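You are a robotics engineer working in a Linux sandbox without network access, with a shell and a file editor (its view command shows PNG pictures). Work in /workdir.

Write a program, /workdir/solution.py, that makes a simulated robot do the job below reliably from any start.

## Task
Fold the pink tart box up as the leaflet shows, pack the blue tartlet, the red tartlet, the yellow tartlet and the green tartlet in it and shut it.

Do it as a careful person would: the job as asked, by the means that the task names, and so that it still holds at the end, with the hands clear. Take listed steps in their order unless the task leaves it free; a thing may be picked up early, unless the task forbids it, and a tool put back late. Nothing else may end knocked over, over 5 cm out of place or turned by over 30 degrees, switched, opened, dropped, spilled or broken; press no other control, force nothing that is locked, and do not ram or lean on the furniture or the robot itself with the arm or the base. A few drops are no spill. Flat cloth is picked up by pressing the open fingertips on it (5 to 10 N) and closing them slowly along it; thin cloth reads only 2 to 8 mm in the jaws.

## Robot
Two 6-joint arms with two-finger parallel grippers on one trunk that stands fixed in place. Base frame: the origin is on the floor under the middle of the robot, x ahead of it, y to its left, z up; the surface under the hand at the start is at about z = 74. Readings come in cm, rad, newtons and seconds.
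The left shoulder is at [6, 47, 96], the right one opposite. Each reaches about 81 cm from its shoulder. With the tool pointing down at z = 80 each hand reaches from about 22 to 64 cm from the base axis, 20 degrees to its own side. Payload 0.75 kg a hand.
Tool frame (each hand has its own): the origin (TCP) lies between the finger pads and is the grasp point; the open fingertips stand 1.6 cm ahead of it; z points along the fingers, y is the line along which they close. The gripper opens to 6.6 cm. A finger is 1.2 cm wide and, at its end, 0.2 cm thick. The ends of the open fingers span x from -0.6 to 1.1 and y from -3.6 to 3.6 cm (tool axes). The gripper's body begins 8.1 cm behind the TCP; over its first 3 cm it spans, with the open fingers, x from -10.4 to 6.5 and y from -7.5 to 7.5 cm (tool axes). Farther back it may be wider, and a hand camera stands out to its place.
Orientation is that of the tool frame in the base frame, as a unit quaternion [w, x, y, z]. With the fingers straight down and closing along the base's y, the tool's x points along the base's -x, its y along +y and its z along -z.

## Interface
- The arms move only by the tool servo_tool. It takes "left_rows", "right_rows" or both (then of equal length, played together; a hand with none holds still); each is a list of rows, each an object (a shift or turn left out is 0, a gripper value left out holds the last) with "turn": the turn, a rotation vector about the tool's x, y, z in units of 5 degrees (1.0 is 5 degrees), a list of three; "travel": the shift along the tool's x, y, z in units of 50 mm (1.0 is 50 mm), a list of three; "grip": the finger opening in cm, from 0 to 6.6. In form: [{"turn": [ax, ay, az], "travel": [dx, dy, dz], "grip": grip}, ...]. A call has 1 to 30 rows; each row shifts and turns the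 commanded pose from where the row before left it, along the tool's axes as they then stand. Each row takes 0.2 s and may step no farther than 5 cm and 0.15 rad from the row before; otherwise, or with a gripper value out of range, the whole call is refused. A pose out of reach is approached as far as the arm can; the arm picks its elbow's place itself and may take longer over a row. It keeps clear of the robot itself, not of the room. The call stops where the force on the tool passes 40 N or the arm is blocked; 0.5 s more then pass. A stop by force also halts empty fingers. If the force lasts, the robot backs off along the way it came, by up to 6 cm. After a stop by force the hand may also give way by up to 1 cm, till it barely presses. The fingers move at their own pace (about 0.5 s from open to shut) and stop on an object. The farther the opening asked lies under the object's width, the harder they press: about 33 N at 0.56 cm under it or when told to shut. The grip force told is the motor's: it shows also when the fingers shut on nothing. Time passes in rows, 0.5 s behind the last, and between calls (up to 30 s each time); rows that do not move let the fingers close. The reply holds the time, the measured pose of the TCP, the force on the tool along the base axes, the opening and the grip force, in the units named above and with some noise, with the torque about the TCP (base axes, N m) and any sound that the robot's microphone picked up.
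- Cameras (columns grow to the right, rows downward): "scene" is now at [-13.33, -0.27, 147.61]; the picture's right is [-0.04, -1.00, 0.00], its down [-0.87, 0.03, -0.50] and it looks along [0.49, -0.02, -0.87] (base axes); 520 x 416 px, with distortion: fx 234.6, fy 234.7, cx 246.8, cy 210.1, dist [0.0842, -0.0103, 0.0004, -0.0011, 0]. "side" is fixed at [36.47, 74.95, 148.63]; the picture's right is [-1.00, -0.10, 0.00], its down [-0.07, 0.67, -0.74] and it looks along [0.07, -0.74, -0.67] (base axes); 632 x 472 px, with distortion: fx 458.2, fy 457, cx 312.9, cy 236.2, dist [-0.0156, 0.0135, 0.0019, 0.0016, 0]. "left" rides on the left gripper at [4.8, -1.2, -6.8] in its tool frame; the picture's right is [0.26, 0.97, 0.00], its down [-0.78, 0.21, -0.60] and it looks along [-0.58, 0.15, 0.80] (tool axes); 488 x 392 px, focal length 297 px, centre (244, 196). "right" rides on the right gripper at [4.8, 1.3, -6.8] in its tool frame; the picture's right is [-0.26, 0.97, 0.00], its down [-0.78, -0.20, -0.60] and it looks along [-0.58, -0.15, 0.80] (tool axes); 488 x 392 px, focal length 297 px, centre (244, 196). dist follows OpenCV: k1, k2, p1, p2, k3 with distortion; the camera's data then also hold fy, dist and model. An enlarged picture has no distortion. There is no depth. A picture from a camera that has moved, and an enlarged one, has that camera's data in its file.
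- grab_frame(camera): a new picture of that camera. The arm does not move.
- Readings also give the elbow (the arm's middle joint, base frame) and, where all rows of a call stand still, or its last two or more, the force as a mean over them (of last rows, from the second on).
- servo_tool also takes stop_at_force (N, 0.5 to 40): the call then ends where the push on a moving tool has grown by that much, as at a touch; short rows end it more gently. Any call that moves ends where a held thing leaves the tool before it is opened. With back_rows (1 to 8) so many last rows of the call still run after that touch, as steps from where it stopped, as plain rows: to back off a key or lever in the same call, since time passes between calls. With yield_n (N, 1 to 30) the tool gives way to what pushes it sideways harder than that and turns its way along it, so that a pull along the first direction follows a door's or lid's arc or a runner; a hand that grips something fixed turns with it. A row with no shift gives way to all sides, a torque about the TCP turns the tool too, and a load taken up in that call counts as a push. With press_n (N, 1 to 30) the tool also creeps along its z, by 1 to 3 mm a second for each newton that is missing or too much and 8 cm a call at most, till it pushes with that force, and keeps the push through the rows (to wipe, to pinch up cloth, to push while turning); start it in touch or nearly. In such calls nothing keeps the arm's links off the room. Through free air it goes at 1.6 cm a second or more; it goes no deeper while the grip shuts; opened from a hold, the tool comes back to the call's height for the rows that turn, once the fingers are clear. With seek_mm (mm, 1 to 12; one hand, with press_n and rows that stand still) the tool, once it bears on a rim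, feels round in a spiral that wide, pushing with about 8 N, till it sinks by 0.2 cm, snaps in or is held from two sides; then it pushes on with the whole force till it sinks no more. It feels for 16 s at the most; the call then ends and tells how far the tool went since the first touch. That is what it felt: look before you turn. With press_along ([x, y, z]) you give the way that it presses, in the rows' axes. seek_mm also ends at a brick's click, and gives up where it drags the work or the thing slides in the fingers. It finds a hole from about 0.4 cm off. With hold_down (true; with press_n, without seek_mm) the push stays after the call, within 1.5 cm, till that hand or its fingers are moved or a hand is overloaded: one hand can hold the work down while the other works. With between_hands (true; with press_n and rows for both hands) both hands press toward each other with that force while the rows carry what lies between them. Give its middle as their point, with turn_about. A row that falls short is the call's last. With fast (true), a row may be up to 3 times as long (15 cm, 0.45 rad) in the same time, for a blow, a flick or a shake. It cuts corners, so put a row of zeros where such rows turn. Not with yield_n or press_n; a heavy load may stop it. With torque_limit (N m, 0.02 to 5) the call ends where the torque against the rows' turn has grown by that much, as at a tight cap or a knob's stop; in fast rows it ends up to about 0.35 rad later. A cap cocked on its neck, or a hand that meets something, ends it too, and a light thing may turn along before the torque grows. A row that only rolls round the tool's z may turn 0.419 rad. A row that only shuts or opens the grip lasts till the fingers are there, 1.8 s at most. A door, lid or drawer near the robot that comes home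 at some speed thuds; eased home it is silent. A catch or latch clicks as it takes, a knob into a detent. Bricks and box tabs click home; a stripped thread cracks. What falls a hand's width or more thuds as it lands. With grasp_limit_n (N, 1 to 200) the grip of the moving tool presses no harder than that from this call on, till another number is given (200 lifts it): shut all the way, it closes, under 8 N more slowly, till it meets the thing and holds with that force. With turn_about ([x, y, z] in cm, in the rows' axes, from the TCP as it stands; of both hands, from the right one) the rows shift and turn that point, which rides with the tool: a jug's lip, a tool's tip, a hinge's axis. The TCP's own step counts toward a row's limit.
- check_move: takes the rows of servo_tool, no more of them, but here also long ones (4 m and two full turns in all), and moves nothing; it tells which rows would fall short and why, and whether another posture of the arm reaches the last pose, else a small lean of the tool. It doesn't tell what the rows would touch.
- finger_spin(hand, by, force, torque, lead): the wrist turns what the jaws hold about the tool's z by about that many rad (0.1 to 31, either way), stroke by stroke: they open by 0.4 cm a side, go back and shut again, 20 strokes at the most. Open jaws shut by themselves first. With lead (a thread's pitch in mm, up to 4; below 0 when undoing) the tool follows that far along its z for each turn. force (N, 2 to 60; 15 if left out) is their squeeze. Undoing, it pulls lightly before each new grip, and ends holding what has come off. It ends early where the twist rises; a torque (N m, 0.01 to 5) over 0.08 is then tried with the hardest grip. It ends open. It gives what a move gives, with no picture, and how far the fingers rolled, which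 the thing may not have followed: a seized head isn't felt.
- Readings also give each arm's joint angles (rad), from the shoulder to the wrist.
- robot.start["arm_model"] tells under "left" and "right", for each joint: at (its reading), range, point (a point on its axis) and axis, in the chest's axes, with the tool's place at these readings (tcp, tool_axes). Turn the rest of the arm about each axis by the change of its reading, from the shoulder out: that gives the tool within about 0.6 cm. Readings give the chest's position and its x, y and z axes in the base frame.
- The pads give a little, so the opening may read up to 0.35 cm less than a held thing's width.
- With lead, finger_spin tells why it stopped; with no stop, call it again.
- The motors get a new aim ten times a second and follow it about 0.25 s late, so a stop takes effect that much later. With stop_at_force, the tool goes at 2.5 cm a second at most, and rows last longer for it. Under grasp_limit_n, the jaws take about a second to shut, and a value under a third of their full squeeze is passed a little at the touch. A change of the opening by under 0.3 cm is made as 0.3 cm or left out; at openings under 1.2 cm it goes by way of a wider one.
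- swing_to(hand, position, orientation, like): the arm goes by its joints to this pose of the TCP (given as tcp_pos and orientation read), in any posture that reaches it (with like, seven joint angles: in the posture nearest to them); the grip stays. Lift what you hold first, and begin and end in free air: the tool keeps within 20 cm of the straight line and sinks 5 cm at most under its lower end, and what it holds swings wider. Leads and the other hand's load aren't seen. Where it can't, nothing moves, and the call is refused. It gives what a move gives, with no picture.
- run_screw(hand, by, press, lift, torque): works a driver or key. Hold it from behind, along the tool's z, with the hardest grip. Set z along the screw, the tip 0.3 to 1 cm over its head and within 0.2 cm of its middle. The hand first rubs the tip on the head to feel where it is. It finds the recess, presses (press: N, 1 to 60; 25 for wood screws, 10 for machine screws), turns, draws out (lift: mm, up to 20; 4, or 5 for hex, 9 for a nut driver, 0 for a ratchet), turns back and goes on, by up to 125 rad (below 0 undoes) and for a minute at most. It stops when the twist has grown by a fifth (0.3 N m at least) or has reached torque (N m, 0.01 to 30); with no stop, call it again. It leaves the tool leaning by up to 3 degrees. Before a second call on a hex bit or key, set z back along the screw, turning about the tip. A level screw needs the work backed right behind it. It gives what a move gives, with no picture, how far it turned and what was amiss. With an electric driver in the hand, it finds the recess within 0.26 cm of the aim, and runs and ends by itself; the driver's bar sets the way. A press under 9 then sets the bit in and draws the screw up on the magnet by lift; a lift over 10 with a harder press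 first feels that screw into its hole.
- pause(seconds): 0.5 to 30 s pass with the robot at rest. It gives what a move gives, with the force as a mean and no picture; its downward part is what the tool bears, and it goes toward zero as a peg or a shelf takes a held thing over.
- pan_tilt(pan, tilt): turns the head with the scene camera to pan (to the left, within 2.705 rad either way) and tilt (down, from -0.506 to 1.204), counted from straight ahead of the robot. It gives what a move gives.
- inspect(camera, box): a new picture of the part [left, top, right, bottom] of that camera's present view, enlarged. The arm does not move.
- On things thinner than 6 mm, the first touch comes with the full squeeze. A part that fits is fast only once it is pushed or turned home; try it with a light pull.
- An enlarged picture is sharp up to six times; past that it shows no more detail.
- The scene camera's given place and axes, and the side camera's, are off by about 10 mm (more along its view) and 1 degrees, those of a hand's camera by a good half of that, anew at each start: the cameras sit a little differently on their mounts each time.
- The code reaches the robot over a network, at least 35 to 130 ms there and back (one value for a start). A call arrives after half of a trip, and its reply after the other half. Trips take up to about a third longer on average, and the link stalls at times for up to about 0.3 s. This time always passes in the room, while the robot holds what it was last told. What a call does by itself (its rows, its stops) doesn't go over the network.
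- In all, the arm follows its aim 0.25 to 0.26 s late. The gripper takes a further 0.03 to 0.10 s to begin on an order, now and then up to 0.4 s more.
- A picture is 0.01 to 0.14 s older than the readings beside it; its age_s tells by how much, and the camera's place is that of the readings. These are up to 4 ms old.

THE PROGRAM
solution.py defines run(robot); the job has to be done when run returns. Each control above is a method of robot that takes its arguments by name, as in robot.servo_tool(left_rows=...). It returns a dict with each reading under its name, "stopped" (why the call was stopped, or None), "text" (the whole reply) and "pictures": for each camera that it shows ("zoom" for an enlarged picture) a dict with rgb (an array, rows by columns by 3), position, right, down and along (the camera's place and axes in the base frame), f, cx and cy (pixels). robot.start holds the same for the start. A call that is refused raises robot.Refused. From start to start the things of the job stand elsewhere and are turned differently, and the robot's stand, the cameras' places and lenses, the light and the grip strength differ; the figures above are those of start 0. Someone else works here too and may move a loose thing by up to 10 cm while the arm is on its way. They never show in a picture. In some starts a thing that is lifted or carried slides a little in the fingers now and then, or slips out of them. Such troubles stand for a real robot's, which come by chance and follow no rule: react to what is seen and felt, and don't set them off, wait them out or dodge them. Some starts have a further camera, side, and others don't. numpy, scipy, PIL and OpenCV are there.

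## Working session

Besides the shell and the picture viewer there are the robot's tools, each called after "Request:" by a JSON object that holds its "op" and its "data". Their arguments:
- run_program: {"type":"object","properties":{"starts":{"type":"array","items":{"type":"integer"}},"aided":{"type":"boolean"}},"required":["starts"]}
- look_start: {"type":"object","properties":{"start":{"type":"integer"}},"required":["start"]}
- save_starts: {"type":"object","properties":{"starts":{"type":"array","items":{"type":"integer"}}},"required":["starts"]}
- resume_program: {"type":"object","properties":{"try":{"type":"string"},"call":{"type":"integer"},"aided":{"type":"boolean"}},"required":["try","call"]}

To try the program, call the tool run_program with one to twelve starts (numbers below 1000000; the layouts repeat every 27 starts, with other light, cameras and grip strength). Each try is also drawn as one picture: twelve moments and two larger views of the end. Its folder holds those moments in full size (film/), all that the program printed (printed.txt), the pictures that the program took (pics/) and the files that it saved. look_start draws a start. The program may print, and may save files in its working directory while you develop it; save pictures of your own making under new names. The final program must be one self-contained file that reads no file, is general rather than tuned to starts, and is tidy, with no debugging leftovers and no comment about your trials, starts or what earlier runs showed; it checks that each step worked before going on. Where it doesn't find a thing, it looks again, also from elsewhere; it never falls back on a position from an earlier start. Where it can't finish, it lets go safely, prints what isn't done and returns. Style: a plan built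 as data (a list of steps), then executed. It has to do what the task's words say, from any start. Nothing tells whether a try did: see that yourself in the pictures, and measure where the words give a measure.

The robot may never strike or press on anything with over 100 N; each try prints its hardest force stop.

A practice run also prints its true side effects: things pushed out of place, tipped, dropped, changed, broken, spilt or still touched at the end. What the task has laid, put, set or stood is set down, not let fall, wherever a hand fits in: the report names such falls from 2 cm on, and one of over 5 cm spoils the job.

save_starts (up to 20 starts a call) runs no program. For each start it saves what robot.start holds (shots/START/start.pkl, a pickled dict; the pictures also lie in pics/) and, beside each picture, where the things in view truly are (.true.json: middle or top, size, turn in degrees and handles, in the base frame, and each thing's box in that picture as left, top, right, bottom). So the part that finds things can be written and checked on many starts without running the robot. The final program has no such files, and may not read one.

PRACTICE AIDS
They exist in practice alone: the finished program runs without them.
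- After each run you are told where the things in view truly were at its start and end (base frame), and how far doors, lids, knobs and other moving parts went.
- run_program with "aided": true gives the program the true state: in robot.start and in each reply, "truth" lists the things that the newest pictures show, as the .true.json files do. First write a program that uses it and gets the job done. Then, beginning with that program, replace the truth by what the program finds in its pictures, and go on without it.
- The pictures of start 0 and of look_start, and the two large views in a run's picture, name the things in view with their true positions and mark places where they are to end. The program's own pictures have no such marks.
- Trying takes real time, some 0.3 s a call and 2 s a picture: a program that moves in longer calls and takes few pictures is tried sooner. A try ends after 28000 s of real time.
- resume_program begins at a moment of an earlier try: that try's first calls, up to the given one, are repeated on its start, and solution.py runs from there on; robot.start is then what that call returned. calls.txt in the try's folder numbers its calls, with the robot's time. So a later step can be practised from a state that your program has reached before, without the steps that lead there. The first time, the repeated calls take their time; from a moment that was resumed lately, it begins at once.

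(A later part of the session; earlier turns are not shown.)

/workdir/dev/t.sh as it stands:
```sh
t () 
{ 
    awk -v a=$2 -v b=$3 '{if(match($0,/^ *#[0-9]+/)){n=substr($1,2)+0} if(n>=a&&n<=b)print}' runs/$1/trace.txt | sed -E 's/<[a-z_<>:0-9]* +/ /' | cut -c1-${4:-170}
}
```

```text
truly, at the start (base frame, cm): pink tart box middle [45.2, -18.6, 74.1], turned 12.0 degrees; blue tartlet middle [37.2, 25.2, 75.4], turned 74.0 degrees; pink tart box inside top [45.2, -18.4, 74.3], turned 12.0 degrees; red tartlet middle [52.8, 34.1, 75.4], turned 140.0 degrees; yellow tartlet middle [34.5, -39.9, 75.4], turned -109.0 degrees; green tartlet middle [56.3, -48.9, 75.4], turned 8.0 degrees; pink tart box inner wall middle [49.0, -35.5, 74.1], turned to -0.0 degrees (shut 90.0, open 0.0); pink tart box wall top middle [48.3, -32.5, 74.1], turned to -0.0 degrees (shut 90.0, open 0.0); pink tart box front wall middle [47.6, -29.4, 74.1], turned to -0.0 degrees (shut 90.0, open 0.0); pink tart box left front ear middle [36.8, -31.5, 74.1], turned to -0.0 degrees (shut 90.0, open 0.0); pink tart box right front ear middle [58.3, -26.7, 74.1], turned to -0.0 degrees (shut 90.0, open 0.0); pink tart box left lid wing middle [30.8, 0.6, 74.1], turned to 0.0 degrees (shut 90.0, open 0.0); pink tart box left side middle [34.5, -21.0, 74.1], turned to -0.0 degrees (shut 90.0, open 0.0); pink tart box lid middle [40.6, 2.4, 74.1], turned to 0.0 degrees (shut 90.0, open 0.0); pink tart box left back ear middle [32.2, -10.5, 74.1], turned to 0.0 degrees (shut 90.0, open 0.0); pink tart box right side middle [56.0, -16.2, 74.1], turned to -0.0 degrees (shut 90.0, open 0.0)
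truly, at the end (base frame, cm): pink tart box middle [39.9, -4.1, 74.1], turned -2.0 degrees; blue tartlet middle [42.7, -6.0, 75.7], turned 4.0 degrees; red tartlet middle [36.4, -6.1, 75.7], turned 135.0 degrees; yellow tartlet middle [43.0, 0.1, 75.7], turned -110.0 degrees; green tartlet middle [36.5, 0.4, 75.7], turned 147.0 degrees; pink tart box wall top middle [39.7, -12.0, 79.9], turned to 88.5 degrees (shut 90.0, open 0.0); pink tart box left front ear middle [34.4, -11.8, 77.0], turned to 89.6 degrees (shut 90.0, open 0.0); pink tart box front wall middle [39.7, -12.3, 77.0], turned to 89.5 degrees (shut 90.0, open 0.0); pink tart box inner wall middle [39.7, -11.6, 77.1], turned to 90.8 degrees (shut 90.0, open 0.0); pink tart box lid flap middle [39.7, -11.1, 76.8], turned to 85.3 degrees (shut 90.0, open 0.0); pink tart box right front ear middle [44.9, -12.1, 77.0], turned to 89.6 degrees (shut 90.0, open 0.0); pink tart box left side middle [31.7, -3.9, 77.0], turned to 89.7 degrees (shut 90.0, open 0.0); pink tart box left back ear middle [34.9, 3.9, 77.0], turned to 89.5 degrees (shut 90.0, open 0.0); pink tart box lid middle [39.9, -3.4, 79.5], turned to 94.5 degrees (shut 90.0, open 0.0); pink tart box left lid wing middle [32.2, -3.4, 77.3], turned to 89.3 degrees (shut 90.0, open 0.0); pink tart box back wall middle [40.2, 4.1, 77.0], turned to 87.9 degrees (shut 90.0, open 0.0)
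truly, parts that move: pink tart box inner wall turns from 90 (shut) to 0 (open) degrees: -0 at the start, -0.2 to 134.7 on the way, 90.8 at the end; pink tart box wall top turns from 90 (shut) to 0 (open) degrees: -0 at the start, -0 to 89.9 on the way, 88.5 at the end; pink tart box front wall turns from 90 (shut) to 0 (open) degrees: -0 at the start, -0.2 to 90.5 on the way, 89.5 at the end; pink tart box left front ear turns from 90 (shut) to 0 (open) degrees: -0 at the start, -39 to 155.8 on the way, 89.6 at the end; pink tart box right front ear turns from 90 (shut) to 0 (open) degrees: -0 at the start, -69.1 to 157.1 on the way, 89.6 at the end; pink tart box left lid wing turns from 90 (shut) to 0 (open) degrees: 0 at the start, 0 to 160.6 on the way, 89.3 at the end; pink tart box left side turns from 90 (shut) to 0 (open) degrees: -0 at the start, -0 to 149.6 on the way, 89.7 at the end; pink tart box lid turns from 90 (shut) to 0 (open) degrees: 0 at the start, -0.4 to 94.5 on the way, 94.5 at the end

start 18: the program ran to its end; ended at 1141 s after 599 calls; force stops 0; side effects: none; picture: runs/055_start18/film.png
truly, at the start (base frame, cm): pink tart box middle [41.6, 5.6, 74.1], turned 14.0 degrees; blue tartlet middle [33.0, 49.4, 75.4], turned -121.0 degrees; pink tart box inside top [41.6, 5.8, 74.3], turned 14.0 degrees; red tartlet middle [51.3, 47.6, 75.4], turned 102.0 degrees; yellow tartlet middle [32.1, -23.6, 75.4], turned -159.0 degrees; green tartlet middle [42.3, -30.5, 75.4], turned -7.0 degrees; pink tart box lid middle [36.3, 26.5, 74.1], turned to 0.0 degrees (shut 90.0, open 0.0); pink tart box back wall middle [38.9, 16.3, 74.1], turned to -0.0 degrees (shut 90.0, open 0.0); pink tart box left lid wing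 middle [26.6, 24.4, 74.1], turned to 0.0 degrees (shut 90.0, open 0.0); pink tart box left front ear middle [33.6, -7.5, 74.1], turned to -0.0 degrees (shut 90.0, open 0.0); pink tart box left back ear middle [28.3, 13.4, 74.1], turned to 0.0 degrees (shut 90.0, open 0.0); pink tart box left side middle [30.9, 2.9, 74.1], turned to -0.0 degrees (shut 90.0, open 0.0); pink tart box right lid wing middle [45.8, 29.3, 74.1], turned to 0.0 degrees (shut 90.0, open 0.0); pink tart box right back ear middle [49.6, 18.8, 74.1], turned to 0.0 degrees (shut 90.0, open 0.0); pink tart box lid flap middle [33.8, 36.2, 74.1], turned to 0.0 degrees (shut 90.0, open 0.0); pink tart box front wall middle [44.3, -5.0, 74.1], turned to -0.0 degrees (shut 90.0, open 0.0)
truly, at the end (base frame, cm): pink tart box middle [39.9, -4.1, 74.1], turned 1.0 degrees; blue tartlet middle [43.1, -5.6, 75.7], turned 119.0 degrees; pink tart box inside top [39.9, -4.0, 74.3], turned 1.0 degrees; red tartlet middle [36.7, -6.1, 75.7], turned 82.0 degrees; yellow tartlet middle [43.0, 0.6, 75.7], turned -170.0 degrees; green tartlet middle [36.4, 0.1, 75.7], turned 112.0 degrees; pink tart box wall top middle [40.1, -12.0, 79.8], turned to 92.6 degrees (shut 90.0, open 0.0); pink tart box left front ear middle [34.9, -12.1, 77.0], turned to 89.6 degrees (shut 90.0, open 0.0); pink tart box front wall middle [40.1, -12.3, 77.0], turned to 89.5 degrees (shut 90.0, open 0.0); pink tart box inner wall middle [40.1, -11.6, 77.0], turned to 86.6 degrees (shut 90.0, open 0.0); pink tart box lid flap middle [40.1, -11.2, 77.0], turned to 86.0 degrees (shut 90.0, open 0.0); pink tart box right front ear middle [45.3, -11.8, 77.0], turned to 89.6 degrees (shut 90.0, open 0.0); pink tart box left side middle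 [31.8, -4.3, 77.0], turned to 90.1 degrees (shut 90.0, open 0.0); pink tart box left back ear middle [34.5, 3.5, 77.0], turned to 90.1 degrees (shut 90.0, open 0.0); pink tart box back wall middle [39.7, 4.1, 77.0], turned to 87.9 degrees (shut 90.0, open 0.0); pink tart box left lid wing middle [32.2, -3.9, 77.4], turned to 89.0 degrees (shut 90.0, open 0.0)
truly, parts that move: pink tart box lid turns from 90 (shut) to 0 (open) degrees: 0 at the start, -0.4 to 93.8 on the way, 93.8 at the end; pink tart box back wall turns from 90 (shut) to 0 (open) degrees: -0 at the start, -0.5 to 90.5 on the way, 87.9 at the end; pink tart box left lid wing turns from 90 (shut) to 0 (open) degrees: 0 at the start, 0 to 161.7 on the way, 89 at the end; pink tart box left front ear turns from 90 (shut) to 0 (open) degrees: -0 at the start, -42.7 to 155.4 on the way, 89.6 at the end; pink tart box left back ear turns from 90 (shut) to 0 (open) degrees: 0 at the start, -42.7 to 155.3 on the way, 90.1 at the end; pink tart box left side turns from 90 (shut) to 0 (open) degrees: -0 at the start, -0 to 150.4 on the way, 90.1 at the end; pink tart box right lid wing turns from 90 (shut) to 0 (open) degrees: 0 at the start, 0 to 161.6 on the way, 94.9 at the end; pink tart box right back ear turns from 90 (shut) to 0 (open) degrees: 0 at the start, -67.8 to 153.6 on the way, 89.8 at the end

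start 20: the program ran to its end; ended at 1342 s after 716 calls; force stops 0; side effects: none; picture: runs/055_start20/film.png
truly, at the start (base frame, cm): pink tart box middle [27.7, 0.2, 74.1], turned -12.0 degrees; blue tartlet middle [43.9, 37.4, 75.4], turned -78.0 degrees; pink tart box inside top [27.7, 0.4, 74.3], turned -12.0 degrees; red tartlet middle [37.8, 45.2, 75.4], turned 79.0 degrees; yellow tartlet middle [34.5, -32.4, 75.4], turned 144.0 degrees; green tartlet middle [51.7, -22.7, 75.4], turned -15.0 degrees; pink tart box lid middle [32.1, 21.3, 74.1], turned to 0.0 degrees (shut 90.0, open 0.0); pink tart box right lid wing middle [41.9, 19.6, 74.1], turned to 0.0 degrees (shut 90.0, open 0.0); pink tart box right front ear middle [36.3, -12.6, 74.1], turned to -0.0 degrees (shut 90.0, open 0.0); pink tart box lid flap middle [34.2, 31.1, 74.1], turned to 0.0 degrees (shut 90.0, open 0.0); pink tart box right side middle [38.5, -2.0, 74.1], turned to -0.0 degrees (shut 90.0, open 0.0); pink tart box back wall middle [30.0, 11.0, 74.1], turned to -0.0 degrees (shut 90.0, open 0.0); pink tart box front wall middle [25.4, -10.6, 74.1], turned to -0.0 degrees (shut 90.0, open 0.0); pink tart box right back ear middle [40.7, 8.5, 74.1], turned to 0.0 degrees (shut 90.0, open 0.0); pink tart box left lid wing middle [22.5, 23.7, 74.1], turned to 0.0 degrees (shut 90.0, open 0.0); pink tart box wall top middle [24.8, -13.7, 74.1], turned to -0.0 degrees (shut 90.0, open 0.0)
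truly, at the end (base frame, cm): pink tart box middle [38.2, -3.3, 74.1], turned 1.0 degrees; blue tartlet middle [35.0, -5.4, 75.7], turned -84.0 degrees; pink tart box inside top [38.2, -3.1, 74.3], turned 1.0 degrees; red tartlet middle [42.0, -5.0, 75.7], turned -13.0 degrees; yellow tartlet middle [34.9, 0.6, 75.7], turned -152.0 degrees; green tartlet middle [41.1, 0.5, 75.7], turned 9.0 degrees; pink tart box wall top middle [38.3, -11.1, 79.8], turned to 92.0 degrees (shut 90.0, open 0.0); pink tart box left front ear middle [33.0, -11.1, 77.0], turned to 89.6 degrees (shut 90.0, open 0.0); pink tart box front wall middle [38.3, -11.4, 77.0], turned to 89.5 degrees (shut 90.0, open 0.0); pink tart box inner wall middle [38.3, -10.7, 77.0], turned to 87.3 degrees (shut 90.0, open 0.0); pink tart box lid flap middle [38.3, -10.3, 76.8], turned to 85.5 degrees (shut 90.0, open 0.0); pink tart box right front ear middle [43.5, -11.0, 77.0], turned to 89.6 degrees (shut 90.0, open 0.0); pink tart box left back ear middle [32.9, 4.5, 77.0], turned to 89.5 degrees (shut 90.0, open 0.0); pink tart box back wall middle [38.1, 5.0, 77.0], turned to 88.0 degrees (shut 90.0, open 0.0); box leaflet middle [63.7, 14.8, 87.3], turned -102.0 degrees; pink tart box right back ear middle [43.3, 4.6, 77.0], turned to 89.7 degrees (shut 90.0, open 0.0)
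truly, parts that move: pink tart box lid turns from 90 (shut) to 0 (open) degrees: 0 at the start, -0.4 to 94.3 on the way, 94.3 at the end; pink tart box right lid wing turns from 90 (shut) to 0 (open) degrees: 0 at the start, 0 to 163.4 on the way, 96.6 at the end; pink tart box right front ear turns from 90 (shut) to 0 (open) degrees: -0 at the start, -72.8 to 154 on the way, 89.6 at the end; pink tart box lid flap turns from 90 (shut) to 0 (open) degrees: 0 at the start, 0 to 120.4 on the way, 85.5 at the end; pink tart box right side turns from 90 (shut) to 0 (open) degrees: -0 at the start, -0 to 159.3 on the way, 89.7 at the end; pink tart box back wall turns from 90 (shut) to 0 (open) degrees: -0 at the start, -0.5 to 90.5 on the way, 88 at the end; pink tart box front wall turns from 90 (shut) to 0 (open) degrees: -0 at the start, -0.2 to 90.5 on the way, 89.5 at the end; pink tart box right back ear turns from 90 (shut) to 0 (open) degrees: 0 at the start, -72.8 to 155.9 on the way, 89.7 at the end
```

```bash
cd /workdir; cp -r fin keep/fin055; for d in runs/055_*; do echo "== $d"; grep -v -E "^[0-9]+ #|heard: click|   plan " $d/log.txt | cut -c1-230; grep -E "^[0-9]+ #.* x[0-9]" $d/log.txt | cut -c1-200; done
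```

```text
== runs/055_start0
   #334 servo_tool ['stopped in row 3 (left hand): the force on the tool passed its limit at 40 N (the readings are from after the stop); the commanded pose is now the measured one']
   FAILED a move was cut short: stopped in row 3 (left hand): the force on the tool passed its limit at 40 N (the readings are from after the stop); the commanded pose is now the measured one @ bear:936<lock_front:1232<action:18
   FAILED the box cannot be made out @ look:824<is_locked:1656<carry_out:
   FAILED the box cannot be made out @ look:824<is_locked:1656<carry_out:
   #346 servo_tool ['heard: thud']
   FAILED the box cannot be made out @ look:824<is_locked:1656<carry_out:
== runs/055_start11
== runs/055_start13
   #46 servo_tool ['stopped in row 5 (right hand): the held thing left the tool; the commanded pose is now the measured one']
   FAILED the yellow tartlet has slipped from the fingers @ carry_tartlet:1537<set_aside:1555<
   FAILED the red tartlet is no longer where it was @ sight_tartlet:1494<w_sight:1790<ta
   again frw=91 wt=84 iw=95 flap=61 fs=92 ns=101 ffe=93 fbe=92 nfe=93 nbe=92 fw=101 nw=98
17 #460 t930 ck the red tartlet x2 39.7,-3.4,2 
== runs/055_start14
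   #287 servo_tool ['stopped in row 16 (right hand): the held thing left the tool; the commanded pose is now the measured one']
== runs/055_start15
== runs/055_start16
== runs/055_start17
== runs/055_start18
   #287 servo_tool ['stopped in row 16 (right hand): the held thing left the tool; the commanded pose is now the measured one']
   #486 servo_tool ['stopped in row 16 (right hand): the held thing left the tool; the commanded pose is now the measured one']
   FAILED the yellow tartlet has slipped from the fingers @ carry_tartlet:1537<pack:1583<actio
   again frw=90 wt=83 iw=95 flap=59 fs=92 ns=90 ffe=93 fbe=91 nfe=90 nbe=93 fw=96 nw=97
18 #469 t964 the yellow tartlet x2 39.3,-3.3,0 
== runs/055_start2
   FAILED a panel's edge could not be lifted @ pry:1069<crease:1106<action:1826<c
   again frw=90 wt=83 iw=94 fs=91 ns=92 ffe=94 fbe=93 nfe=95 nbe=91 fw=-0
   FAILED the red tartlet is no longer where it was @ sight_tartlet:1494<w_sight:1790<ta
   again frw=90 wt=80 iw=96 flap=58 fs=91 ns=90 ffe=94 fbe=91 nfe=96 nbe=91 fw=98 nw=96
13 #399 t1050 rease the far wing x2 fw=97(97) 40.8,-1.9,367 
17 #656 t1364 ck the red tartlet x2 39.9,-3.0,361 
== runs/055_start20
== runs/055_start6
   FAILED the green tartlet is no longer where it was @ sight_tartlet:1494<w_sight:1790<ta
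   again 
   again frw=0 iw=9 fs=87 ns=86 ffe=94 fbe=92 nfe=91 nbe=93
   #353 servo_tool ['stopped in row 16 (right hand): the held thing left the tool; the commanded pose is now the measured one']
   again frw=53 wt=61 iw=51 fs=90 ns=88 ffe=93 fbe=92 nfe=92 nbe=93
   again frw=90 wt=85 iw=95 fs=92 ns=95 ffe=93 fbe=94 nfe=92 nbe=92 fw=5
2 #30 t129 ets out of the way x2 41.8,7.9,31 
11 #288 t694  up the front wall x2 frw=49(46) 39.0,-3.6,1 
12 #344 t901  and lock its tabs x2 frw=90(90) wt=86(86) iw=94(94) bw=0(0) 39.8,-4.4,0 
13 #436 t1044 rease the far wing x2 fw=96(96) 40.6,-2.1,4 
== runs/055_start7
   #538 servo_tool ['stopped in row 1 (left hand): the held thing left the tool; the commanded pose is now the measured one']
   FAILED the red tartlet has slipped from the fingers @ carry_tartlet:1537<pack:1583<actio
   FAILED the red tartlet is not to be seen @ find_tartlets:1396<w_find:1793<is_
   FAILED the red tartlet is not to be seen @ find_tartlets:1396<w_find:1793<is_
   FAILED the red tartlet is not to be seen @ find_tartlets:1396<w_find:1793<is_
```

View /workdir/runs/055_start0/film.png

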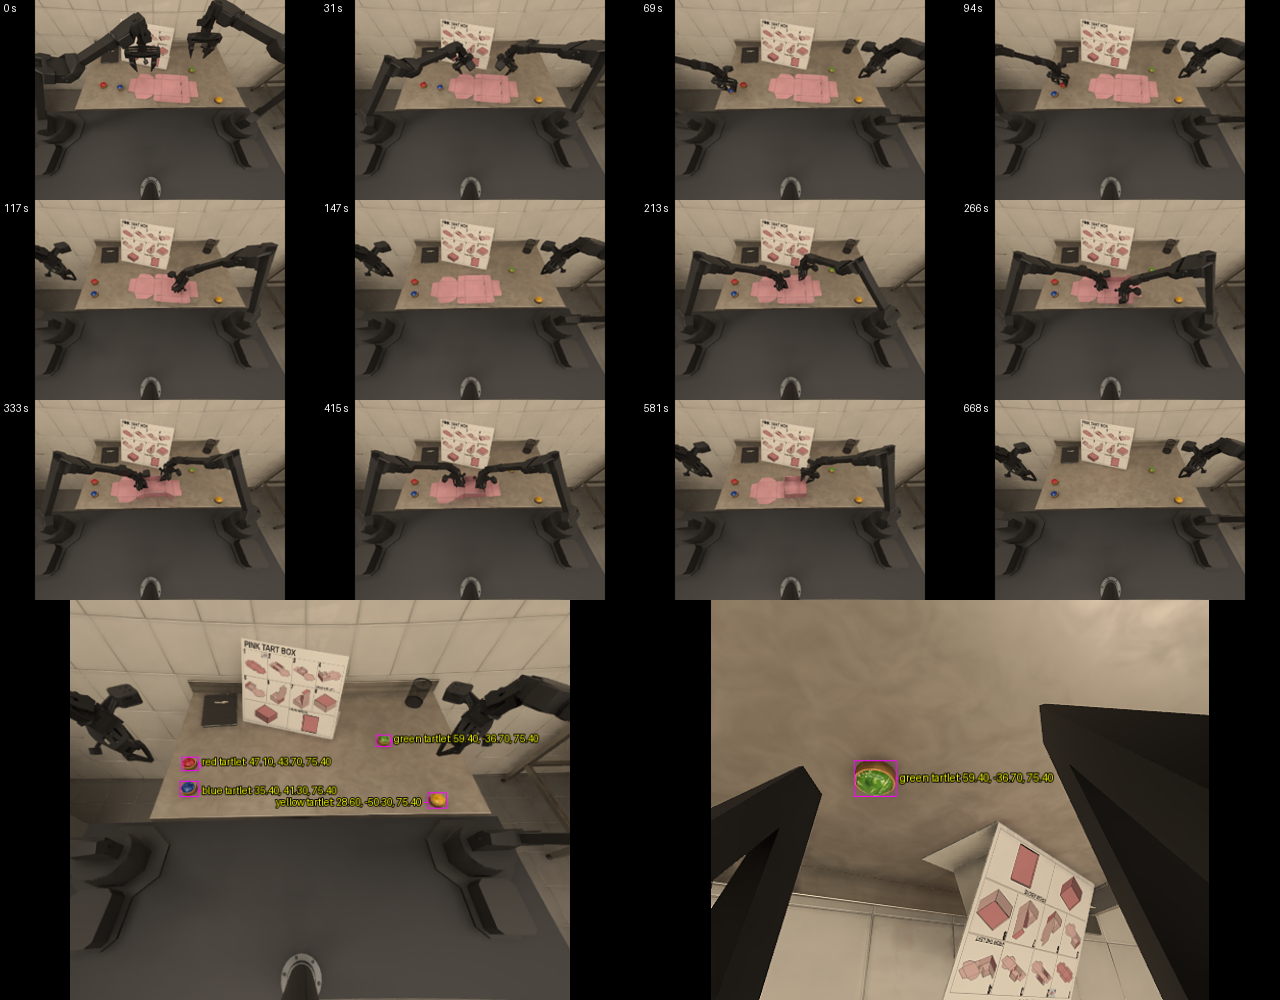

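```bash
cd /workdir; . dev/t.sh; t 055_start0 305 351 190
```

```text
#305 roll_over:1205 R 3.9,-7.1,3.5 e0.4,-0.3,-0.0 g4.56 P2 F6 | frw=88 wt=11 iw=123 nfe=89 box=40.5,-3.7,2 
#306 rise:886 L -0.2,1.3,12.1 e0.0,-0.1,-0.3 g0.00 P0 F3 | wt=10 iw=124 fbe=92 box=40.4,-3.6,2 
#307 travel:900 L -6.1,46.4,22.9 e0.1,0.5,0.4 g0.00 P0 F6 |  
#308 roll_over:1208 R 4.1,-7.9,2.8 e0.6,-0.3,0.2 g2.20 P1 F11 | ffe=90 iw=132 frw=90 wt=26 nfe=90 ns=89 box=40.5,-4.6,2 
#309 roll_over:1209 R 4.1,-8.4,2.4 e0.6,-0.5,0.1 g0.80 P5 F15 | iw=122 wt=58 fs=90 box=40.5,-4.5,2 
#310 look 39.6,-4.9,361.1 v212/2 err -0.92,-0.37,-0.9   0.2s
   choose (-30, 15, -90) [ 3.1  1.1 12.1 19.1  1.2  3.7  4.7 27.2]
#311 travel:900 L -8.6,-4.3,11.1 e-0.0,0.2,-0.1 g0.00 P0 F10 | iw=121 wt=59 bw=-1 box=40.5,-4.4,2 
#312 lock_front:1226 L -5.5,-7.3,7.1 e0.1,0.2,-0.1 g0.00 P0 F12 | iw=120 
#313 settle:673 L -5.5,-7.6,7.0 e0.0,-0.1,-0.2 g0.00 P0 F11 |  
#314 settle:673 L -5.2,-7.4,7.1 e0.3,0.1,-0.1 g0.00 P0 F12 |  
#315 settle:673 L -5.6,-7.4,6.9 e-0.0,0.1,-0.3 g0.00 P0 F12 |  
#316 plant:928 L -5.7,-6.5,4.3 e-0.1,1.0,-1.9 g0.00 P8 F9 | bw=0 
#317 lock_front:1229 R 4.1,-7.5,2.4 e0.6,-0.5,0.1 g0.86 P0 F9 | wt=60 
#318 bear:936 L -5.7,-6.4,4.3 e-0.1,1.1,-1.9 g0.00 P13 F11 |  
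#319 bear:936 L -5.6,-6.3,4.3 e-0.1,1.2,-1.9 g0.00 P18 F16 | box=40.4,-4.4,2 
#320 bear:936 L -5.6,-6.2,4.2 e-0.0,1.3,-2.0 g0.00 P20 F17 |  
#321 bear:936 L -5.6,-6.2,4.2 e-0.0,1.3,-2.0 g0.00 P22 F21 | iw=119 box=40.4,-4.3,2 
#322 lock_front:1233 R 4.0,-7.4,2.4 e0.5,-0.4,0.1 g0.86 P0 F7 |  
#323 lock_front:1234 |  
#324 bear:936 L -5.6,-6.1,4.1 e-0.0,1.4,-2.1 g0.00 P23 F23 |  
#325 bear:936 L -5.6,-6.1,4.1 e-0.0,1.4,-2.1 g0.00 P25 F24 |  
#326 lock_front:1233 R 4.0,-7.4,2.4 e0.5,-0.4,0.1 g0.86 P0 F6 |  
#327 lock_front:1234 |  
#328 bear:936 L -5.5,-6.0,4.1 e0.0,1.5,-2.1 g0.00 P28 F35 |  
#329 lock_front:1233 R 4.0,-7.3,2.4 e0.5,-0.3,0.1 g0.86 P0 F5 |  
#330 lock_front:1234 | box=40.4,-4.2,2 
#331 lock_front:1233 R 4.0,-7.3,2.4 e0.5,-0.3,0.1 g0.86 P0 F7 |  
#332 lock_front:1234 | ns=88 
#333 bear:936 L -5.5,-5.9,4.0 e0.0,1.6,-2.2 g0.00 P29 F27 |  
   #334 servo_tool ['stopped in row 3 (left hand): the force on the tool passed its limit at 40 N (the readings are from after the stop); the commanded pose is now the measured one']
   FAILED a move was cut short: stopped in row 3 (left hand): the force on the tool passed its limit at 40 N (the readings are from after the stop); the commanded pose is now the measured on
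#334 bear:936 L -5.2,-5.8,4.2 e0.0,0.0,0.0 g0.00 P0 F3 | box=40.3,-4.1,2 
#335 let_go:918 L -5.3,-6.0,4.5 e-0.1,-0.2,0.3 g1.46 P0 F5 R 4.0,-7.2,2.3 e0.1,-0.0,-0.1 g2.40 P0 F9 | iw=115 wt=47 ns=87 box=40.1,-4.6,1 
#336 rise:886 L -5.5,-6.2,12.6 e-0.3,-0.4,-0.1 g1.48 P0 F4 R 4.1,-7.3,12.3 e0.2,-0.1,-0.1 g2.38 P0 F5 | iw=113 frw=89 wt=45 bw=1 box=40.7,-5.5,3 t17 
#337 travel:900 R -8.0,-36.7,22.9 e-0.0,-0.0,0.5 g2.44 P0 F6 | iw=114 wt=43 fw=-1 nbe=72 box=29.8,-39.3,50 t44 
#338 travel:900 L -6.5,46.4,22.7 e-0.1,-0.3,0.3 g1.48 P0 F7 | bw=-3 box=29.6,-39.3,50 t44 
   FAILED the box cannot be made out @ look:824<is_locked:1656<carry_out:
#342 let_go:918 L -6.6,46.5,22.7 e-0.2,-0.2,0.3 g3.00 P0 F4 R -8.3,-36.8,22.8 e-0.2,-0.1,0.3 g3.92 P0 F4 | wt=33 frw=24 iw=84 nfe=88 ns=88 fbe=90 box=21.1,-36.6,90 t73 
   FAILED the box cannot be made out @ look:824<is_locked:1656<carry_out:
   #346 servo_tool ['heard: thud']
#346 let_go:918 L -6.7,46.5,22.7 e-0.3,-0.2,0.3 g4.52 P0 F6 R -8.3,-36.8,22.8 e-0.2,-0.1,0.3 g5.40 P0 F4 | box=41.1,-37.9,89 
   FAILED the box cannot be made out @ look:824<is_locked:1656<carry_out:
#350 let_go:918 L -6.7,46.5,22.7 e-0.3,-0.2,0.3 g6.04 P0 F2 R -8.2,-36.8,22.9 e-0.2,-0.1,0.4 g6.40 P0 F2 |  
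12 #299 t667  and lock its tabs  frw=91(38) wt=59(33) iw=121(78) bw=0(-3) 39.6,-4.9,361 the box cannot be made out
#351 let_go:918 L -6.7,46.5,22.7 e-0.3,-0.2,0.3 g6.36 P0 F5 R -8.2,-36.8,22.9 e-0.2,-0.1,0.4 g6.40 P0 F2 |  
```

```bash
cd /workdir; . dev/t.sh; t 055_start7 524 550 190; grep -n "plan" runs/055_start7/log.txt; for s in 13 18; do grep -B8 -A6 "held thing left.*" runs/055_start$s/trace.txt | grep -A8 -B8 "tartlet has slipped" | sed -E 's/<[a-z_<>:0-9]* +/ /' | cut -c1-170; done
```

```text
#525 look 39.5,2.8,178.6 v229/5 err -0.22,0.02,0.6  WRONG wt=84(88) iw=96(91) 0.2s
   tartlets {'b': array([-0.35,  0.05]), 'r': array([-0.75, -0.35]), 'y': array([-0.3,  0.8]), 'g': array([-0.15,  0.6 ])}
16 #494 t1009 k the blue tartlet  39.5,2.8,179 
#528 look 39.5,2.8,178.7 v230/4 err -0.22,0.02,0.7  WRONG wt=84(88) iw=96(91) 0.2s
   tartlets {'b': array([-0.35,  0.05]), 'r': array([-0.75, -0.35]), 'y': array([-0.55,  0.8 ]), 'g': array([-0.15,  0.6 ])}
   plan red [48.25 30.75] 1.16 left 10 0 10 [42.48 -1.55] 1s
#529 travel:900 L 3.9,-28.8,10.5 e0.1,-0.2,0.0 g6.60 P0 F4 |  
#530 hover:923 L 4.2,-28.6,5.5 e0.3,0.1,0.5 g6.60 P0 F3 |  
   sight [48.8  30.88 74.  ] moved [0.55 0.13]
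#532 take_tartlet:1507 L 8.4,-28.2,3.9 e-0.3,0.1,0.1 g6.60 P0 F7 |  
#533 settle:673 L 8.7,-28.3,3.9 e0.0,-0.1,0.0 g6.60 P0 F6 |  
   sight [48.73 30.87 74.  ] moved [-0.07 -0.01]
#535 take_tartlet:1510 L 8.8,-28.2,0.5 e0.1,0.0,-0.1 g6.60 P0 F4 |  
#536 take_tartlet:1512 L 8.7,-28.2,0.3 e-0.0,0.0,-0.2 g5.14 P0 F5 | red=48.9,31.0,75.4 
#537 carry_tartlet:1535 L 9.1,-28.1,8.2 e0.4,0.1,0.7 g5.05 P0 F5 | red=48.6,30.0,76.9 t90 
   #538 servo_tool ['stopped in row 1 (left hand): the held thing left the tool; the commanded pose is now the measured one']
#539 carry_tartlet:1535 L 6.4,-12.6,7.2 e0.5,-0.6,-0.4 g0.00 P0 F9 R -6.4,44.7,23.0 e-0.3,0.0,0.6 g5.50 P0 F3 | red=48.4,29.7,76.7 t90 
#539 carry_tartlet:1535 L 6.4,-12.6,7.2 e0.5,-0.6,-0.4 g0.00 P0 F9 |  
   FAILED the red tartlet has slipped from the fingers @ carry_tartlet:1537<pack:1583<actio
#540 let_go:918 L 6.4,-12.5,7.3 e0.5,-0.5,-0.4 g1.50 P0 F5 R -6.4,44.7,23.0 e-0.2,-0.0,0.6 g6.59 P0 F5 |  
#541 rise:886 L 6.6,-12.2,12.6 e0.7,-0.3,0.4 g1.50 P0 F5 |  
#542 travel:900 L -8.0,-38.9,23.2 e0.1,-0.2,0.7 g1.50 P0 F7 |  
#544 look 39.5,2.8,178.6 v229/4 err -0.22,0.03,0.6  WRONG wt=84(88) iw=96(91) 0.3s
#545 travel:900 L -1.0,-27.1,24.5 e0.4,-0.3,-0.1 g6.56 P0 F5 |  
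#547 travel:900 L -7.8,-38.8,23.4 e0.4,-0.1,1.0 g6.56 P0 F7 |  
#548 travel:900 R 0.3,33.0,24.6 e0.3,0.5,-0.0 g6.59 P0 F5 |  
#550 travel:900 R -5.8,44.6,22.8 e0.3,-0.1,0.3 g6.59 P0 F7 |  
3:   plan blue [28.  22.5] 0.87 left 0 0 0 [35. 33.] 1s
4:   plan red [56.   16.25] 0.82 left 10 0 0 [49. 31.] 1s
20:   plan blue [34.   32.75] 1.18 left 10 40 -70 [36.29 -1.42] 1s
22:   plan red [48.25 30.75] 1.16 left 10 0 10 [42.48 -1.55] 1s
#41 settle:673 R -9.8,-32.9,0.6 e0.2,0.1,0.2 g6.59 P0 F4 |  
#42 settle:673 R -9.9,-33.0,0.7 e0.2,0.1,0.2 g6.59 P0 F9 |  
#43 take_tartlet:1512 R -10.0,-33.0,0.6 e-0.0,-0.0,0.2 g5.15 P0 F8 | yel=46.5,-28.3,75.4 
#44 carry_tartlet:1535 R -10.1,-33.1,3.9 e-0.1,-0.0,-0.1 g5.15 P0 F5 | yel=46.4,-28.3,78.7 
#45 carry_tartlet:1535 R -12.7,-35.0,4.2 e-0.0,0.0,0.2 g5.15 P0 F8 | yel=44.6,-30.9,79.0 
   #46 servo_tool ['stopped in row 5 (right hand): the held thing left the tool; the commanded pose is now the measured one']
#47 carry_tartlet:1535 L -3.8,37.7,22.6 e-0.4,0.2,0.1 g6.59 P0 F3 R -15.2,-37.2,4.4 e0.1,-0.2,0.3 g1.60 P0 F7 | yel=43.9,-31.6,75.4 
#47 carry_tartlet:1535 R -15.2,-37.2,4.4 e0.1,-0.2,0.3 g1.60 P0 F7 |  
   FAILED the yellow tartlet has slipped from the fingers @ carry_tartlet:1537<set_aside:1555<
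#48 let_go:918 L -3.8,37.7,22.6 e-0.4,0.2,0.1 g6.59 P0 F2 R -15.2,-37.2,4.4 e0.1,-0.2,0.3 g3.12 P0 F1 |  
#49 rise:886 R -15.4,-37.3,12.6 e-0.1,-0.3,0.1 g3.12 P0 F5 |  
#50 travel:900 R -28.0,-42.3,23.0 e0.1,-0.1,0.6 g3.12 P0 F6 |  
#481 settle:673 R -4.2,-31.6,0.5 e0.1,0.2,-0.0 g6.60 P0 F5 |  
#482 settle:673 R -4.3,-31.6,0.5 e-0.0,0.1,-0.0 g6.60 P0 F8 |  
#483 settle:673 R -4.3,-31.6,0.5 e-0.0,0.1,-0.0 g6.60 P0 F7 |  
#484 take_tartlet:1512 R -4.6,-31.7,0.5 e-0.3,0.1,-0.0 g5.13 P0 F5 | yel=35.1,-35.0,75.4 
#485 carry_tartlet:1535 R -4.5,-31.7,4.1 e-0.2,-0.0,-0.1 g5.13 P0 F6 | yel=35.2,-35.1,79.0 
   #486 servo_tool ['stopped in row 16 (right hand): the held thing left the tool; the commanded pose is now the measured one']
#487 carry_tartlet:1535 L -6.8,44.6,23.4 e0.0,-0.4,1.0 g5.82 P0 F3 R -0.6,-13.9,7.5 e-0.0,-0.4,-0.1 g2.05 P0 F8 | yel=36.2,-20.8,75.4 
#487 carry_tartlet:1535 R -0.6,-13.9,7.5 e-0.0,-0.4,-0.1 g2.05 P0 F8 |  
   FAILED the yellow tartlet has slipped from the fingers @ carry_tartlet:1537<pack:1583<actio
#488 let_go:918 L -6.7,44.6,23.5 e0.0,-0.4,1.0 g6.44 P0 F3 R -0.6,-14.0,7.6 e-0.1,-0.4,-0.1 g3.61 P0 F4 |  
#489 rise:886 R -0.6,-13.9,11.8 e0.0,-0.4,-0.4 g3.61 P0 F5 |  
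#490 travel:900 R -7.2,-38.6,22.4 e-0.1,-0.2,-0.1 g3.61 P0 F6 |  
```

```bash
cd /workdir; ls runs/055_start7/pics | tail -32 | grep png; grep -n -E "grab_frame|inspect" runs/055_start7/calls.txt | tail -32 | cut -c1-100 | head -14
```

```text
620_zoom.png
621_zoom.png
623_left.png
626_right.png
629_left.png
632_right.png
635_left.png
639_right.png
642_zoom.png
643_zoom.png
645_left.png
648_right.png
651_left.png
654_right.png
657_left.png
660_right.png
505:505 978.8 s grab_frame
513:513 994.0 s inspect
524:524 1009.3 s inspect
525:525 1009.6 s inspect
527:527 1011.0 s inspect
528:528 1011.3 s inspect
531:531 1016.0 s grab_frame
534:534 1018.2 s grab_frame
543:543 1036.7 s inspect
544:544 1037.0 s inspect
546:546 1039.2 s grab_frame
549:549 1042.7 s grab_frame
552:552 1047.5 s grab_frame
555:555 1053.7 s grab_frame
```

```bash
cd /workdir; for d in runs/052_* runs/055_* ; do awk -v d=$d '/roll_over:[0-9]+.* P5 /{f=1} f&&/ look /&&!l{l=$0} f&&/plant:/{print d, $3,$4,$5, "|", substr(l,index(l,"err"),22); getline; print "      ",$3,$4,$5,$6; f=0; l=""}' $d/trace.txt; done 2>/dev/null | paste - - | cut -c1-170
```

```text
runs/052_start1 L -5.4,-7.5,6.0 e0.2,0.1,-0.2 | err -0.12,-0.59,-0.2  	       R 3.7,-7.7,2.4 e0.5,-0.5,0.1 g0.82
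runs/052_start10 L -5.7,-7.7,6.5 e-0.1,0.1,0.3 | err 0.05,-0.12,-0.4  W	       R 3.7,-7.8,2.3 e0.5,-0.5,-0.0 g0.86
runs/052_start12 L -5.7,-7.6,6.5 e-0.1,0.1,0.2 | err 0.17,-0.20,-0.2   	       R 3.8,-7.7,2.1 e0.6,-0.7,-0.2 g0.87
runs/052_start3 L -5.4,-7.8,6.5 e0.1,0.0,0.3 | err -0.01,-0.08,-0.1  	       R 3.9,-7.8,2.1 e0.4,-0.6,-0.2 g0.87
runs/052_start4 L -5.2,-7.6,6.3 e0.3,0.1,0.1 | err 0.13,0.39,0.8   0.	       R 3.8,-7.7,2.1 e0.4,-0.5,-0.2 g0.87
runs/052_start5 R -5.5,-7.7,6.5 e0.0,-0.0,0.3 | err 0.83,-0.08,-0.1   	       L 3.9,-7.7,2.2 e0.5,-0.4,-0.1 g0.87
runs/052_start8 L -5.7,-7.7,6.3 e-0.2,-0.0,0.1 | err -0.23,0.54,0.9  WR	       R 3.8,-7.7,2.1 e0.3,-0.4,-0.2 g0.88
runs/055_start0 L -5.7,-6.5,4.3 e-0.1,1.0,-1.9 | err -0.92,-0.37,-0.9  	       R 4.1,-7.5,2.4 e0.6,-0.5,0.1 g0.86
runs/055_start11 R -5.4,-7.7,6.4 e0.1,0.1,0.2 | err -0.43,0.08,0.1  WR	       L 3.9,-7.8,2.4 e0.4,-0.5,0.1 g0.88
runs/055_start13 L -5.5,-7.2,6.1 e0.1,0.2,-0.1 | err 0.19,0.39,1.2  WRO	       R 3.5,-7.5,2.1 e0.2,-0.5,-0.2 g0.86
runs/055_start14 L -5.6,-7.4,6.3 e0.0,0.1,0.1 | err -0.40,-0.11,-0.2  	       R 3.6,-7.7,2.3 e0.5,-0.8,-0.0 g0.87
runs/055_start15 L -5.6,-7.9,6.5 e0.0,-0.2,0.3 | err 0.17,-0.57,-1.3   	       R 3.9,-7.8,2.4 e0.8,-0.5,0.1 g0.87
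runs/055_start16 L -5.6,-7.6,6.4 e0.0,-0.1,0.2 | err -0.05,0.03,0.0  WR	       R 3.6,-7.6,2.4 e0.3,-0.6,0.1 g0.86
runs/055_start17 L -5.5,-8.0,6.6 e0.1,-0.1,0.4 | err 0.22,0.13,-0.0   0	       R 3.7,-7.9,2.1 e0.2,-0.5,-0.2 g0.90
runs/055_start18 L -5.6,-7.6,6.3 e-0.0,0.0,0.1 | err -0.37,0.18,0.5  WR	       R 3.8,-7.8,2.5 e0.6,-0.6,0.2 g0.87
runs/055_start2 L -5.4,-7.7,6.5 e0.1,0.0,0.3 | err 0.23,0.64,0.1  WRO	       R 3.6,-7.8,2.0 e0.3,-0.5,-0.3 g0.84
runs/055_start20 L -5.6,-7.9,6.4 e-0.0,-0.2,0.2 | err 0.27,0.06,0.3   0.	       R 3.8,-7.7,2.3 e0.3,-0.3,0.0 g0.90
runs/055_start6 L -5.7,-6.6,4.6 e-0.2,0.9,-1.6 | err -0.01,-0.20,0.1  W	       R 3.4,-7.7,2.6 e0.5,-0.3,0.3 g0.89
runs/055_start6 L -5.4,-7.7,6.2 e0.1,0.1,0.0 | err 0.01,-0.23,0.4  WR	       R 3.7,-7.9,2.3 e0.4,-0.4,0.0 g0.85
runs/055_start7 R -5.6,-7.6,6.2 e-0.0,0.0,0.0 | err -0.17,-0.01,0.7  W	       L 3.8,-7.6,2.3 e0.4,-0.5,0.0 g0.86
```

```bash
cd /workdir; . dev/t.sh; t 055_start6 292 312 150 | grep -v settle; echo ....; t 055_start6 440 470 150 | grep -v settle; echo; echo start2;  t 055_start2 405 490 150 | grep -v -E "settle|travel|hover|rise"
```

```text
#292 travel:900 R -7.8,-38.4,22.8 e-0.1,-0.3,0.3 g0.00 P0 F7 |  
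#293 look 39.1,-3.9,0.8 v258/24 err 0.05,-0.24,-0.2   0.3s
   choose (0, 22, 90) [ 2.6  1.8 13.7  5.  25.7  1.4 23.8 16.6]
#294 travel:900 L -0.3,1.7,10.2 e-0.3,0.1,-0.4 g0.00 P0 F11 |  
#295 hover:923 L -0.1,1.4,1.3 e-0.1,-0.2,-0.1 g0.00 P0 F2 |  
#298 look 39.1,-3.9,0.8 v206/27 err 0.06,-0.22,-0.2   0.2s
#299 plant:928 L -0.1,1.5,0.4 e-0.1,-0.1,-0.1 g0.00 P14 F14 | box=39.0,-3.6,1 
#300 look 39.0,-3.9,0.8 v209/30 err 0.01,-0.29,-0.2   0.2s
   choose (0, 0, 0) [ 2.4  2.3 13.6 13.4  2.3  0.7 24.1 14.9]
#301 travel:900 R 0.2,-17.2,10.5 e0.2,-0.1,0.0 g6.60 P0 F6 |  
#302 hover:923 R -0.0,-17.0,1.2 e-0.0,0.1,0.1 g6.60 P0 F3 |  
#303 pry:1058 R -0.1,-16.7,-0.1 e-0.1,-0.3,-0.2 g6.59 P10 F14 |  
#304 pry:1060 R -0.1,-16.6,0.1 e-0.1,-0.3,-0.2 g6.56 P10 F16 | iw=2 wt=3 
#305 pry:1060 R -0.1,-16.6,0.5 e-0.1,-0.3,-0.2 g6.52 P10 F17 | iw=6 wt=6 
#306 pry:1060 R -0.1,-16.2,1.6 e-0.1,-0.3,-0.3 g6.29 P10 F22 | iw=17 wt=18 nfe=91 
#307 pry:1061 |  
#308 pry:1063 R 0.3,-16.5,2.2 e0.3,0.2,0.4 g6.60 P1 F10 | iw=3 wt=4 nfe=90 
#309 pry:1064 R 0.3,-16.8,0.8 e0.3,0.3,0.6 g6.60 P0 F10 |  
#310 raise_front:1173 R 0.3,-16.8,0.4 e0.3,-0.9,-0.0 g6.11 P0 F14 | iw=2 wt=3 
#311 raise_front:1174 R 0.2,-13.8,4.5 e0.2,-0.1,0.2 g1.63 P0 F8 | wt=5 iw=4 box=39.0,-3.4,1 
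#312 raise_front:1175 R 0.2,-13.9,4.8 e0.2,0.5,0.5 g0.00 P1 F9 |  
....
#440 hover:923 R -2.5,15.9,1.4 e-0.2,0.1,-0.2 g0.00 P0 F12 |  
#444 look 39.8,-4.4,0.1 v155/3 err -0.03,-0.24,0.1   0.2s
#445 plant:928 R -2.1,15.7,0.6 e0.2,-0.1,0.0 g0.00 P14 F17 |  
#446 look 39.8,-4.5,0.1 v147/1 err -0.02,-0.25,0.1   0.2s
#447 slide:1008 R -2.0,17.9,0.6 e0.2,-0.4,0.0 g0.00 P14 F17 | box=39.7,-2.1,0 
#448 look 39.7,-2.3,-0.2 v139/1 err 0.02,-0.24,-0.2   0.2s
   choose (32, (0, 30, 90), array([ 7.7 , 23.5 ,  0.14])) [ 0.8  2.5  5.8  9.5  3.4  1.7 26.4  5.3]
#449 travel:900 L 10.2,22.9,11.2 e0.3,-0.2,0.6 g6.11 P0 F9 |  
#450 hover:923 L 10.2,22.9,2.0 e0.4,-0.2,0.6 g6.11 P0 F9 |  
#454 pry:1058 L 9.3,23.4,0.2 e0.2,0.3,-0.1 g6.22 P15 F14 | fw=1 box=39.8,-2.1,0 
#455 pry:1060 L 9.2,23.5,0.4 e0.1,0.3,-0.2 g6.20 P15 F15 | fw=5 box=39.8,-2.1,1 
#456 pry:1060 L 9.2,23.5,0.7 e0.1,0.4,-0.2 g6.00 P15 F15 | fw=13 box=39.9,-2.1,1 
#457 pry:1060 L 8.0,23.5,1.2 e-0.7,0.4,-0.8 g3.53 P15 F6 | fw=4 
#458 pry:1061 |  
#459 pry:1063 L 9.2,23.3,2.0 e-0.1,0.1,-0.0 g6.36 P1 F9 |  
#460 pry:1064 L 9.9,23.2,0.5 e-0.0,0.0,0.0 g6.36 P0 F8 |  
#461 look 40.0,-2.3,1.1 v127/2 err 0.05,-0.23,0.1  WRONG fw=10(4) 0.2s
#462 crease:1109 L 9.0,23.1,1.0 e0.2,0.0,0.4 g5.54 P0 F12 |  
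#463 crease:1112 L 1.3,23.2,1.3 e-0.3,0.1,-0.2 g5.54 P3 F4 |  
#464 insist:942 |  
#465 insist:946 L 1.4,23.2,1.2 e-0.2,0.1,-0.4 g5.54 P1 F3 |  
#466 insist:942 |  
#467 insist:946 L 1.4,23.3,1.2 e-0.2,0.2,-0.4 g5.54 P2 F2 |  
#468 insist:942 |  
#469 insist:946 L 1.7,23.4,1.2 e0.1,0.3,-0.3 g5.54 P4 F1 |  
#470 insist:942 |  

start2
#405 plant:928 R -2.2,15.7,0.7 e0.1,-0.1,0.2 g0.00 P14 F21 |  
#406 look 39.9,-4.0,362.5 v149/5 err 0.24,0.60,0.5  WRONG iw=94(87) 0.2s
#407 slide:1008 R -2.5,17.7,0.7 e-0.2,-0.1,0.2 g0.00 P14 F19 | nw=1 flap=1 box=39.4,-2.7,2 
#408 look 39.6,-2.1,362.4 v146/7 err 0.21,0.59,0.4  WRONG iw=94(87) 0.2s
   choose (32, (0, 30, 90), array([ 7.7 , 23.5 ,  0.14])) [ 0.8  2.7  4.1  9.3  3.4  1.7 23.7 15.2]
#413 pry:1058 L 9.3,23.4,0.2 e0.1,0.2,-0.1 g6.47 P15 F14 |  
#414 pry:1060 L 9.2,23.5,0.4 e0.1,0.3,-0.2 g6.36 P15 F15 | fw=5 box=39.5,-2.7,2 
#415 pry:1060 L 9.1,23.5,0.8 e0.0,0.4,-0.2 g6.29 P15 F13 | fw=13 box=39.5,-2.7,3 
#416 pry:1060 L 8.0,23.5,1.2 e-0.6,0.4,-0.8 g3.56 P15 F8 | fw=0 
#417 pry:1061 |  
#418 pry:1063 L 9.3,23.2,2.0 e-0.0,0.1,0.0 g6.36 P1 F8 |  
#419 pry:1064 L 9.9,23.2,0.4 e0.1,0.1,-0.0 g6.36 P0 F7 |  
#421 look 39.7,-2.1,363.1 v146/3 err 0.24,0.63,0.1  WRONG iw=94(87) 0.2s
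#427 pry:1058 L 9.3,23.2,0.2 e0.1,0.1,-0.1 g6.45 P15 F10 | box=39.6,-2.7,3 
#428 pry:1060 L 9.2,23.3,0.4 e0.1,0.2,-0.2 g6.34 P15 F12 | fw=5 
#429 pry:1060 L 9.1,23.4,0.8 e0.1,0.2,-0.2 g6.27 P15 F13 | fw=13 
#430 pry:1060 L 8.0,23.5,1.2 e-0.6,0.4,-0.8 g3.28 P15 F6 | fw=0 
#431 pry:1061 |  
#432 pry:1063 L 9.3,23.1,2.1 e-0.1,-0.0,0.1 g6.29 P1 F6 |  
#433 pry:1064 L 9.8,23.0,0.5 e-0.1,-0.1,0.1 g6.29 P0 F8 |  
#435 look 39.8,-2.0,363.6 v145/3 err 0.25,0.68,0.6  WRONG ns=94(90) iw=94(87) 0.2s
#439 pry:1058 L 9.3,23.3,0.2 e0.2,0.1,-0.1 g6.38 P15 F13 |  
#440 pry:1060 L 9.3,23.3,0.4 e0.2,0.2,-0.1 g6.31 P15 F15 | fw=5 box=39.7,-2.7,3 
#441 pry:1060 L 9.1,23.4,0.8 e0.1,0.3,-0.1 g6.27 P15 F14 | fw=14 box=39.7,-2.6,3 
#442 pry:1060 L 8.0,23.8,1.2 e-0.6,0.6,-0.8 g3.23 P15 F7 | fw=0 box=39.8,-2.6,4 
#443 pry:1061 |  
#444 pry:1063 L 9.2,22.9,2.0 e-0.1,-0.2,-0.0 g6.29 P1 F8 |  
#445 pry:1064 L 9.8,22.9,0.4 e-0.1,-0.2,-0.0 g6.29 P0 F8 |  
#447 look 40.0,-2.0,364.1 v141/6 err 0.16,0.62,0.1  WRONG ns=95(90) iw=94(87) 0.3s
   FAILED a panel's edge could not be lifted @ pry:1069<crease:1106<action:1826<c
#448 let_go:918 L 10.0,22.9,13.0 e0.0,-0.1,0.6 g6.60 P0 F5 R -1.8,15.9,0.8 e0.2,0.0,0.3 g1.47 P0 F7 | fw=1 box=39.7,-2.1,4 
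#452 look 39.9,-1.6,364.2 v239/2 err 0.18,0.61,0.2 fw=1 WRONG wt=85(92) nfe=95(90) iw=94(87) ffe=94(90) 1.2s
#453 look 39.9,-1.6,364.2 v238/3 err 0.18,0.61,0.2 fw=1 WRONG wt=85(92) nfe=95(90) iw=94(87) ffe=94(90) 1.1s
#454 look 39.9,-1.6,364.2 v238/3 err 0.18,0.61,0.2  WRONG wt=85(92) nfe=95(90) iw=94(87) ffe=94(90) 0.2s
#455 look 39.9,-1.6,364.2 v239/2 err 0.18,0.61,0.2  WRONG wt=84(92) nfe=95(90) iw=94(87) ffe=94(90) 0.4s
   choose ((0, 1), 10, 0) [ 3.3  1.7 14.8 19.8 22.   1.2 21.4 24.5]
   choose ((0, 18), 10, 90) [ 1.8  3.1 14.8  9.6  2.9  2.8 17.9 26.4]
#464 look 39.9,-1.6,364.2 v193/2 err 0.17,0.60,0.2  WRONG iw=94(87) wt=84(92) nfe=95(90) 0.3s
#465 drag:997 L 0.9,17.3,1.7 e0.2,-0.3,0.4 g0.00 P0 F5 R -0.2,0.0,0.7 e-0.1,-0.6,-0.6 g0.00 P0 F5 | box=39.8,-2.9,2 
#466 look 40.0,-2.3,362.2 v190/1 err 0.18,0.65,0.2  WRONG iw=94(87) wt=84(92) nfe=95(90) 0.3s
#470 look 40.0,-2.2,362.2 v234/3 err 0.20,0.66,0.2  WRONG wt=84(92) nfe=95(90) iw=94(87) ffe=94(90) 0.3s
   choose (-30, -20, 45) [ 2.3  1.1 12.3 16.3 15.5  1.3  7.9 29. ]
#476 look 40.0,-2.2,362.2 v155/3 err 0.19,0.66,0.2  WRONG iw=94(87) 0.2s
#477 plant:928 R -2.3,15.7,0.7 e-0.1,-0.1,0.2 g0.00 P14 F19 |  
#478 look 40.0,-2.3,362.2 v149/1 err 0.26,0.63,0.2  WRONG iw=94(87) 0.3s
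   again frw=90 wt=83 iw=94 fs=91 ns=92 ffe=94 fbe=93 nfe=95 nbe=91 fw=-0
   choose (32, (0, 30, 90), array([ 7.7 , 23.5 ,  0.14])) [ 0.7  2.7  4.4  9.3  3.5  1.7 24.5 14.8]
#482 pry:1058 L 9.3,23.4,0.2 e0.2,0.3,-0.1 g6.29 P15 F11 |  
#483 pry:1060 L 9.3,23.4,0.4 e0.2,0.3,-0.2 g6.14 P15 F12 | fw=5 box=39.8,-3.0,2 
#484 pry:1060 L 9.2,23.4,0.8 e0.2,0.3,-0.2 g6.09 P15 F14 | fw=14 
#485 pry:1060 L 8.0,23.5,1.2 e-0.6,0.4,-0.8 g3.34 P15 F6 | fw=1 
#486 pry:1061 | flap=0 
#487 pry:1063 L 9.1,22.9,2.0 e-0.3,-0.2,-0.0 g6.34 P1 F11 |  
#488 pry:1064 L 9.6,23.0,0.3 e-0.3,-0.1,-0.1 g6.34 P0 F9 |  
#490 look 40.0,-2.3,362.5 v147/1 err 0.20,0.70,0.5  WRONG ns=94(90) iw=94(87) 0.2s
```

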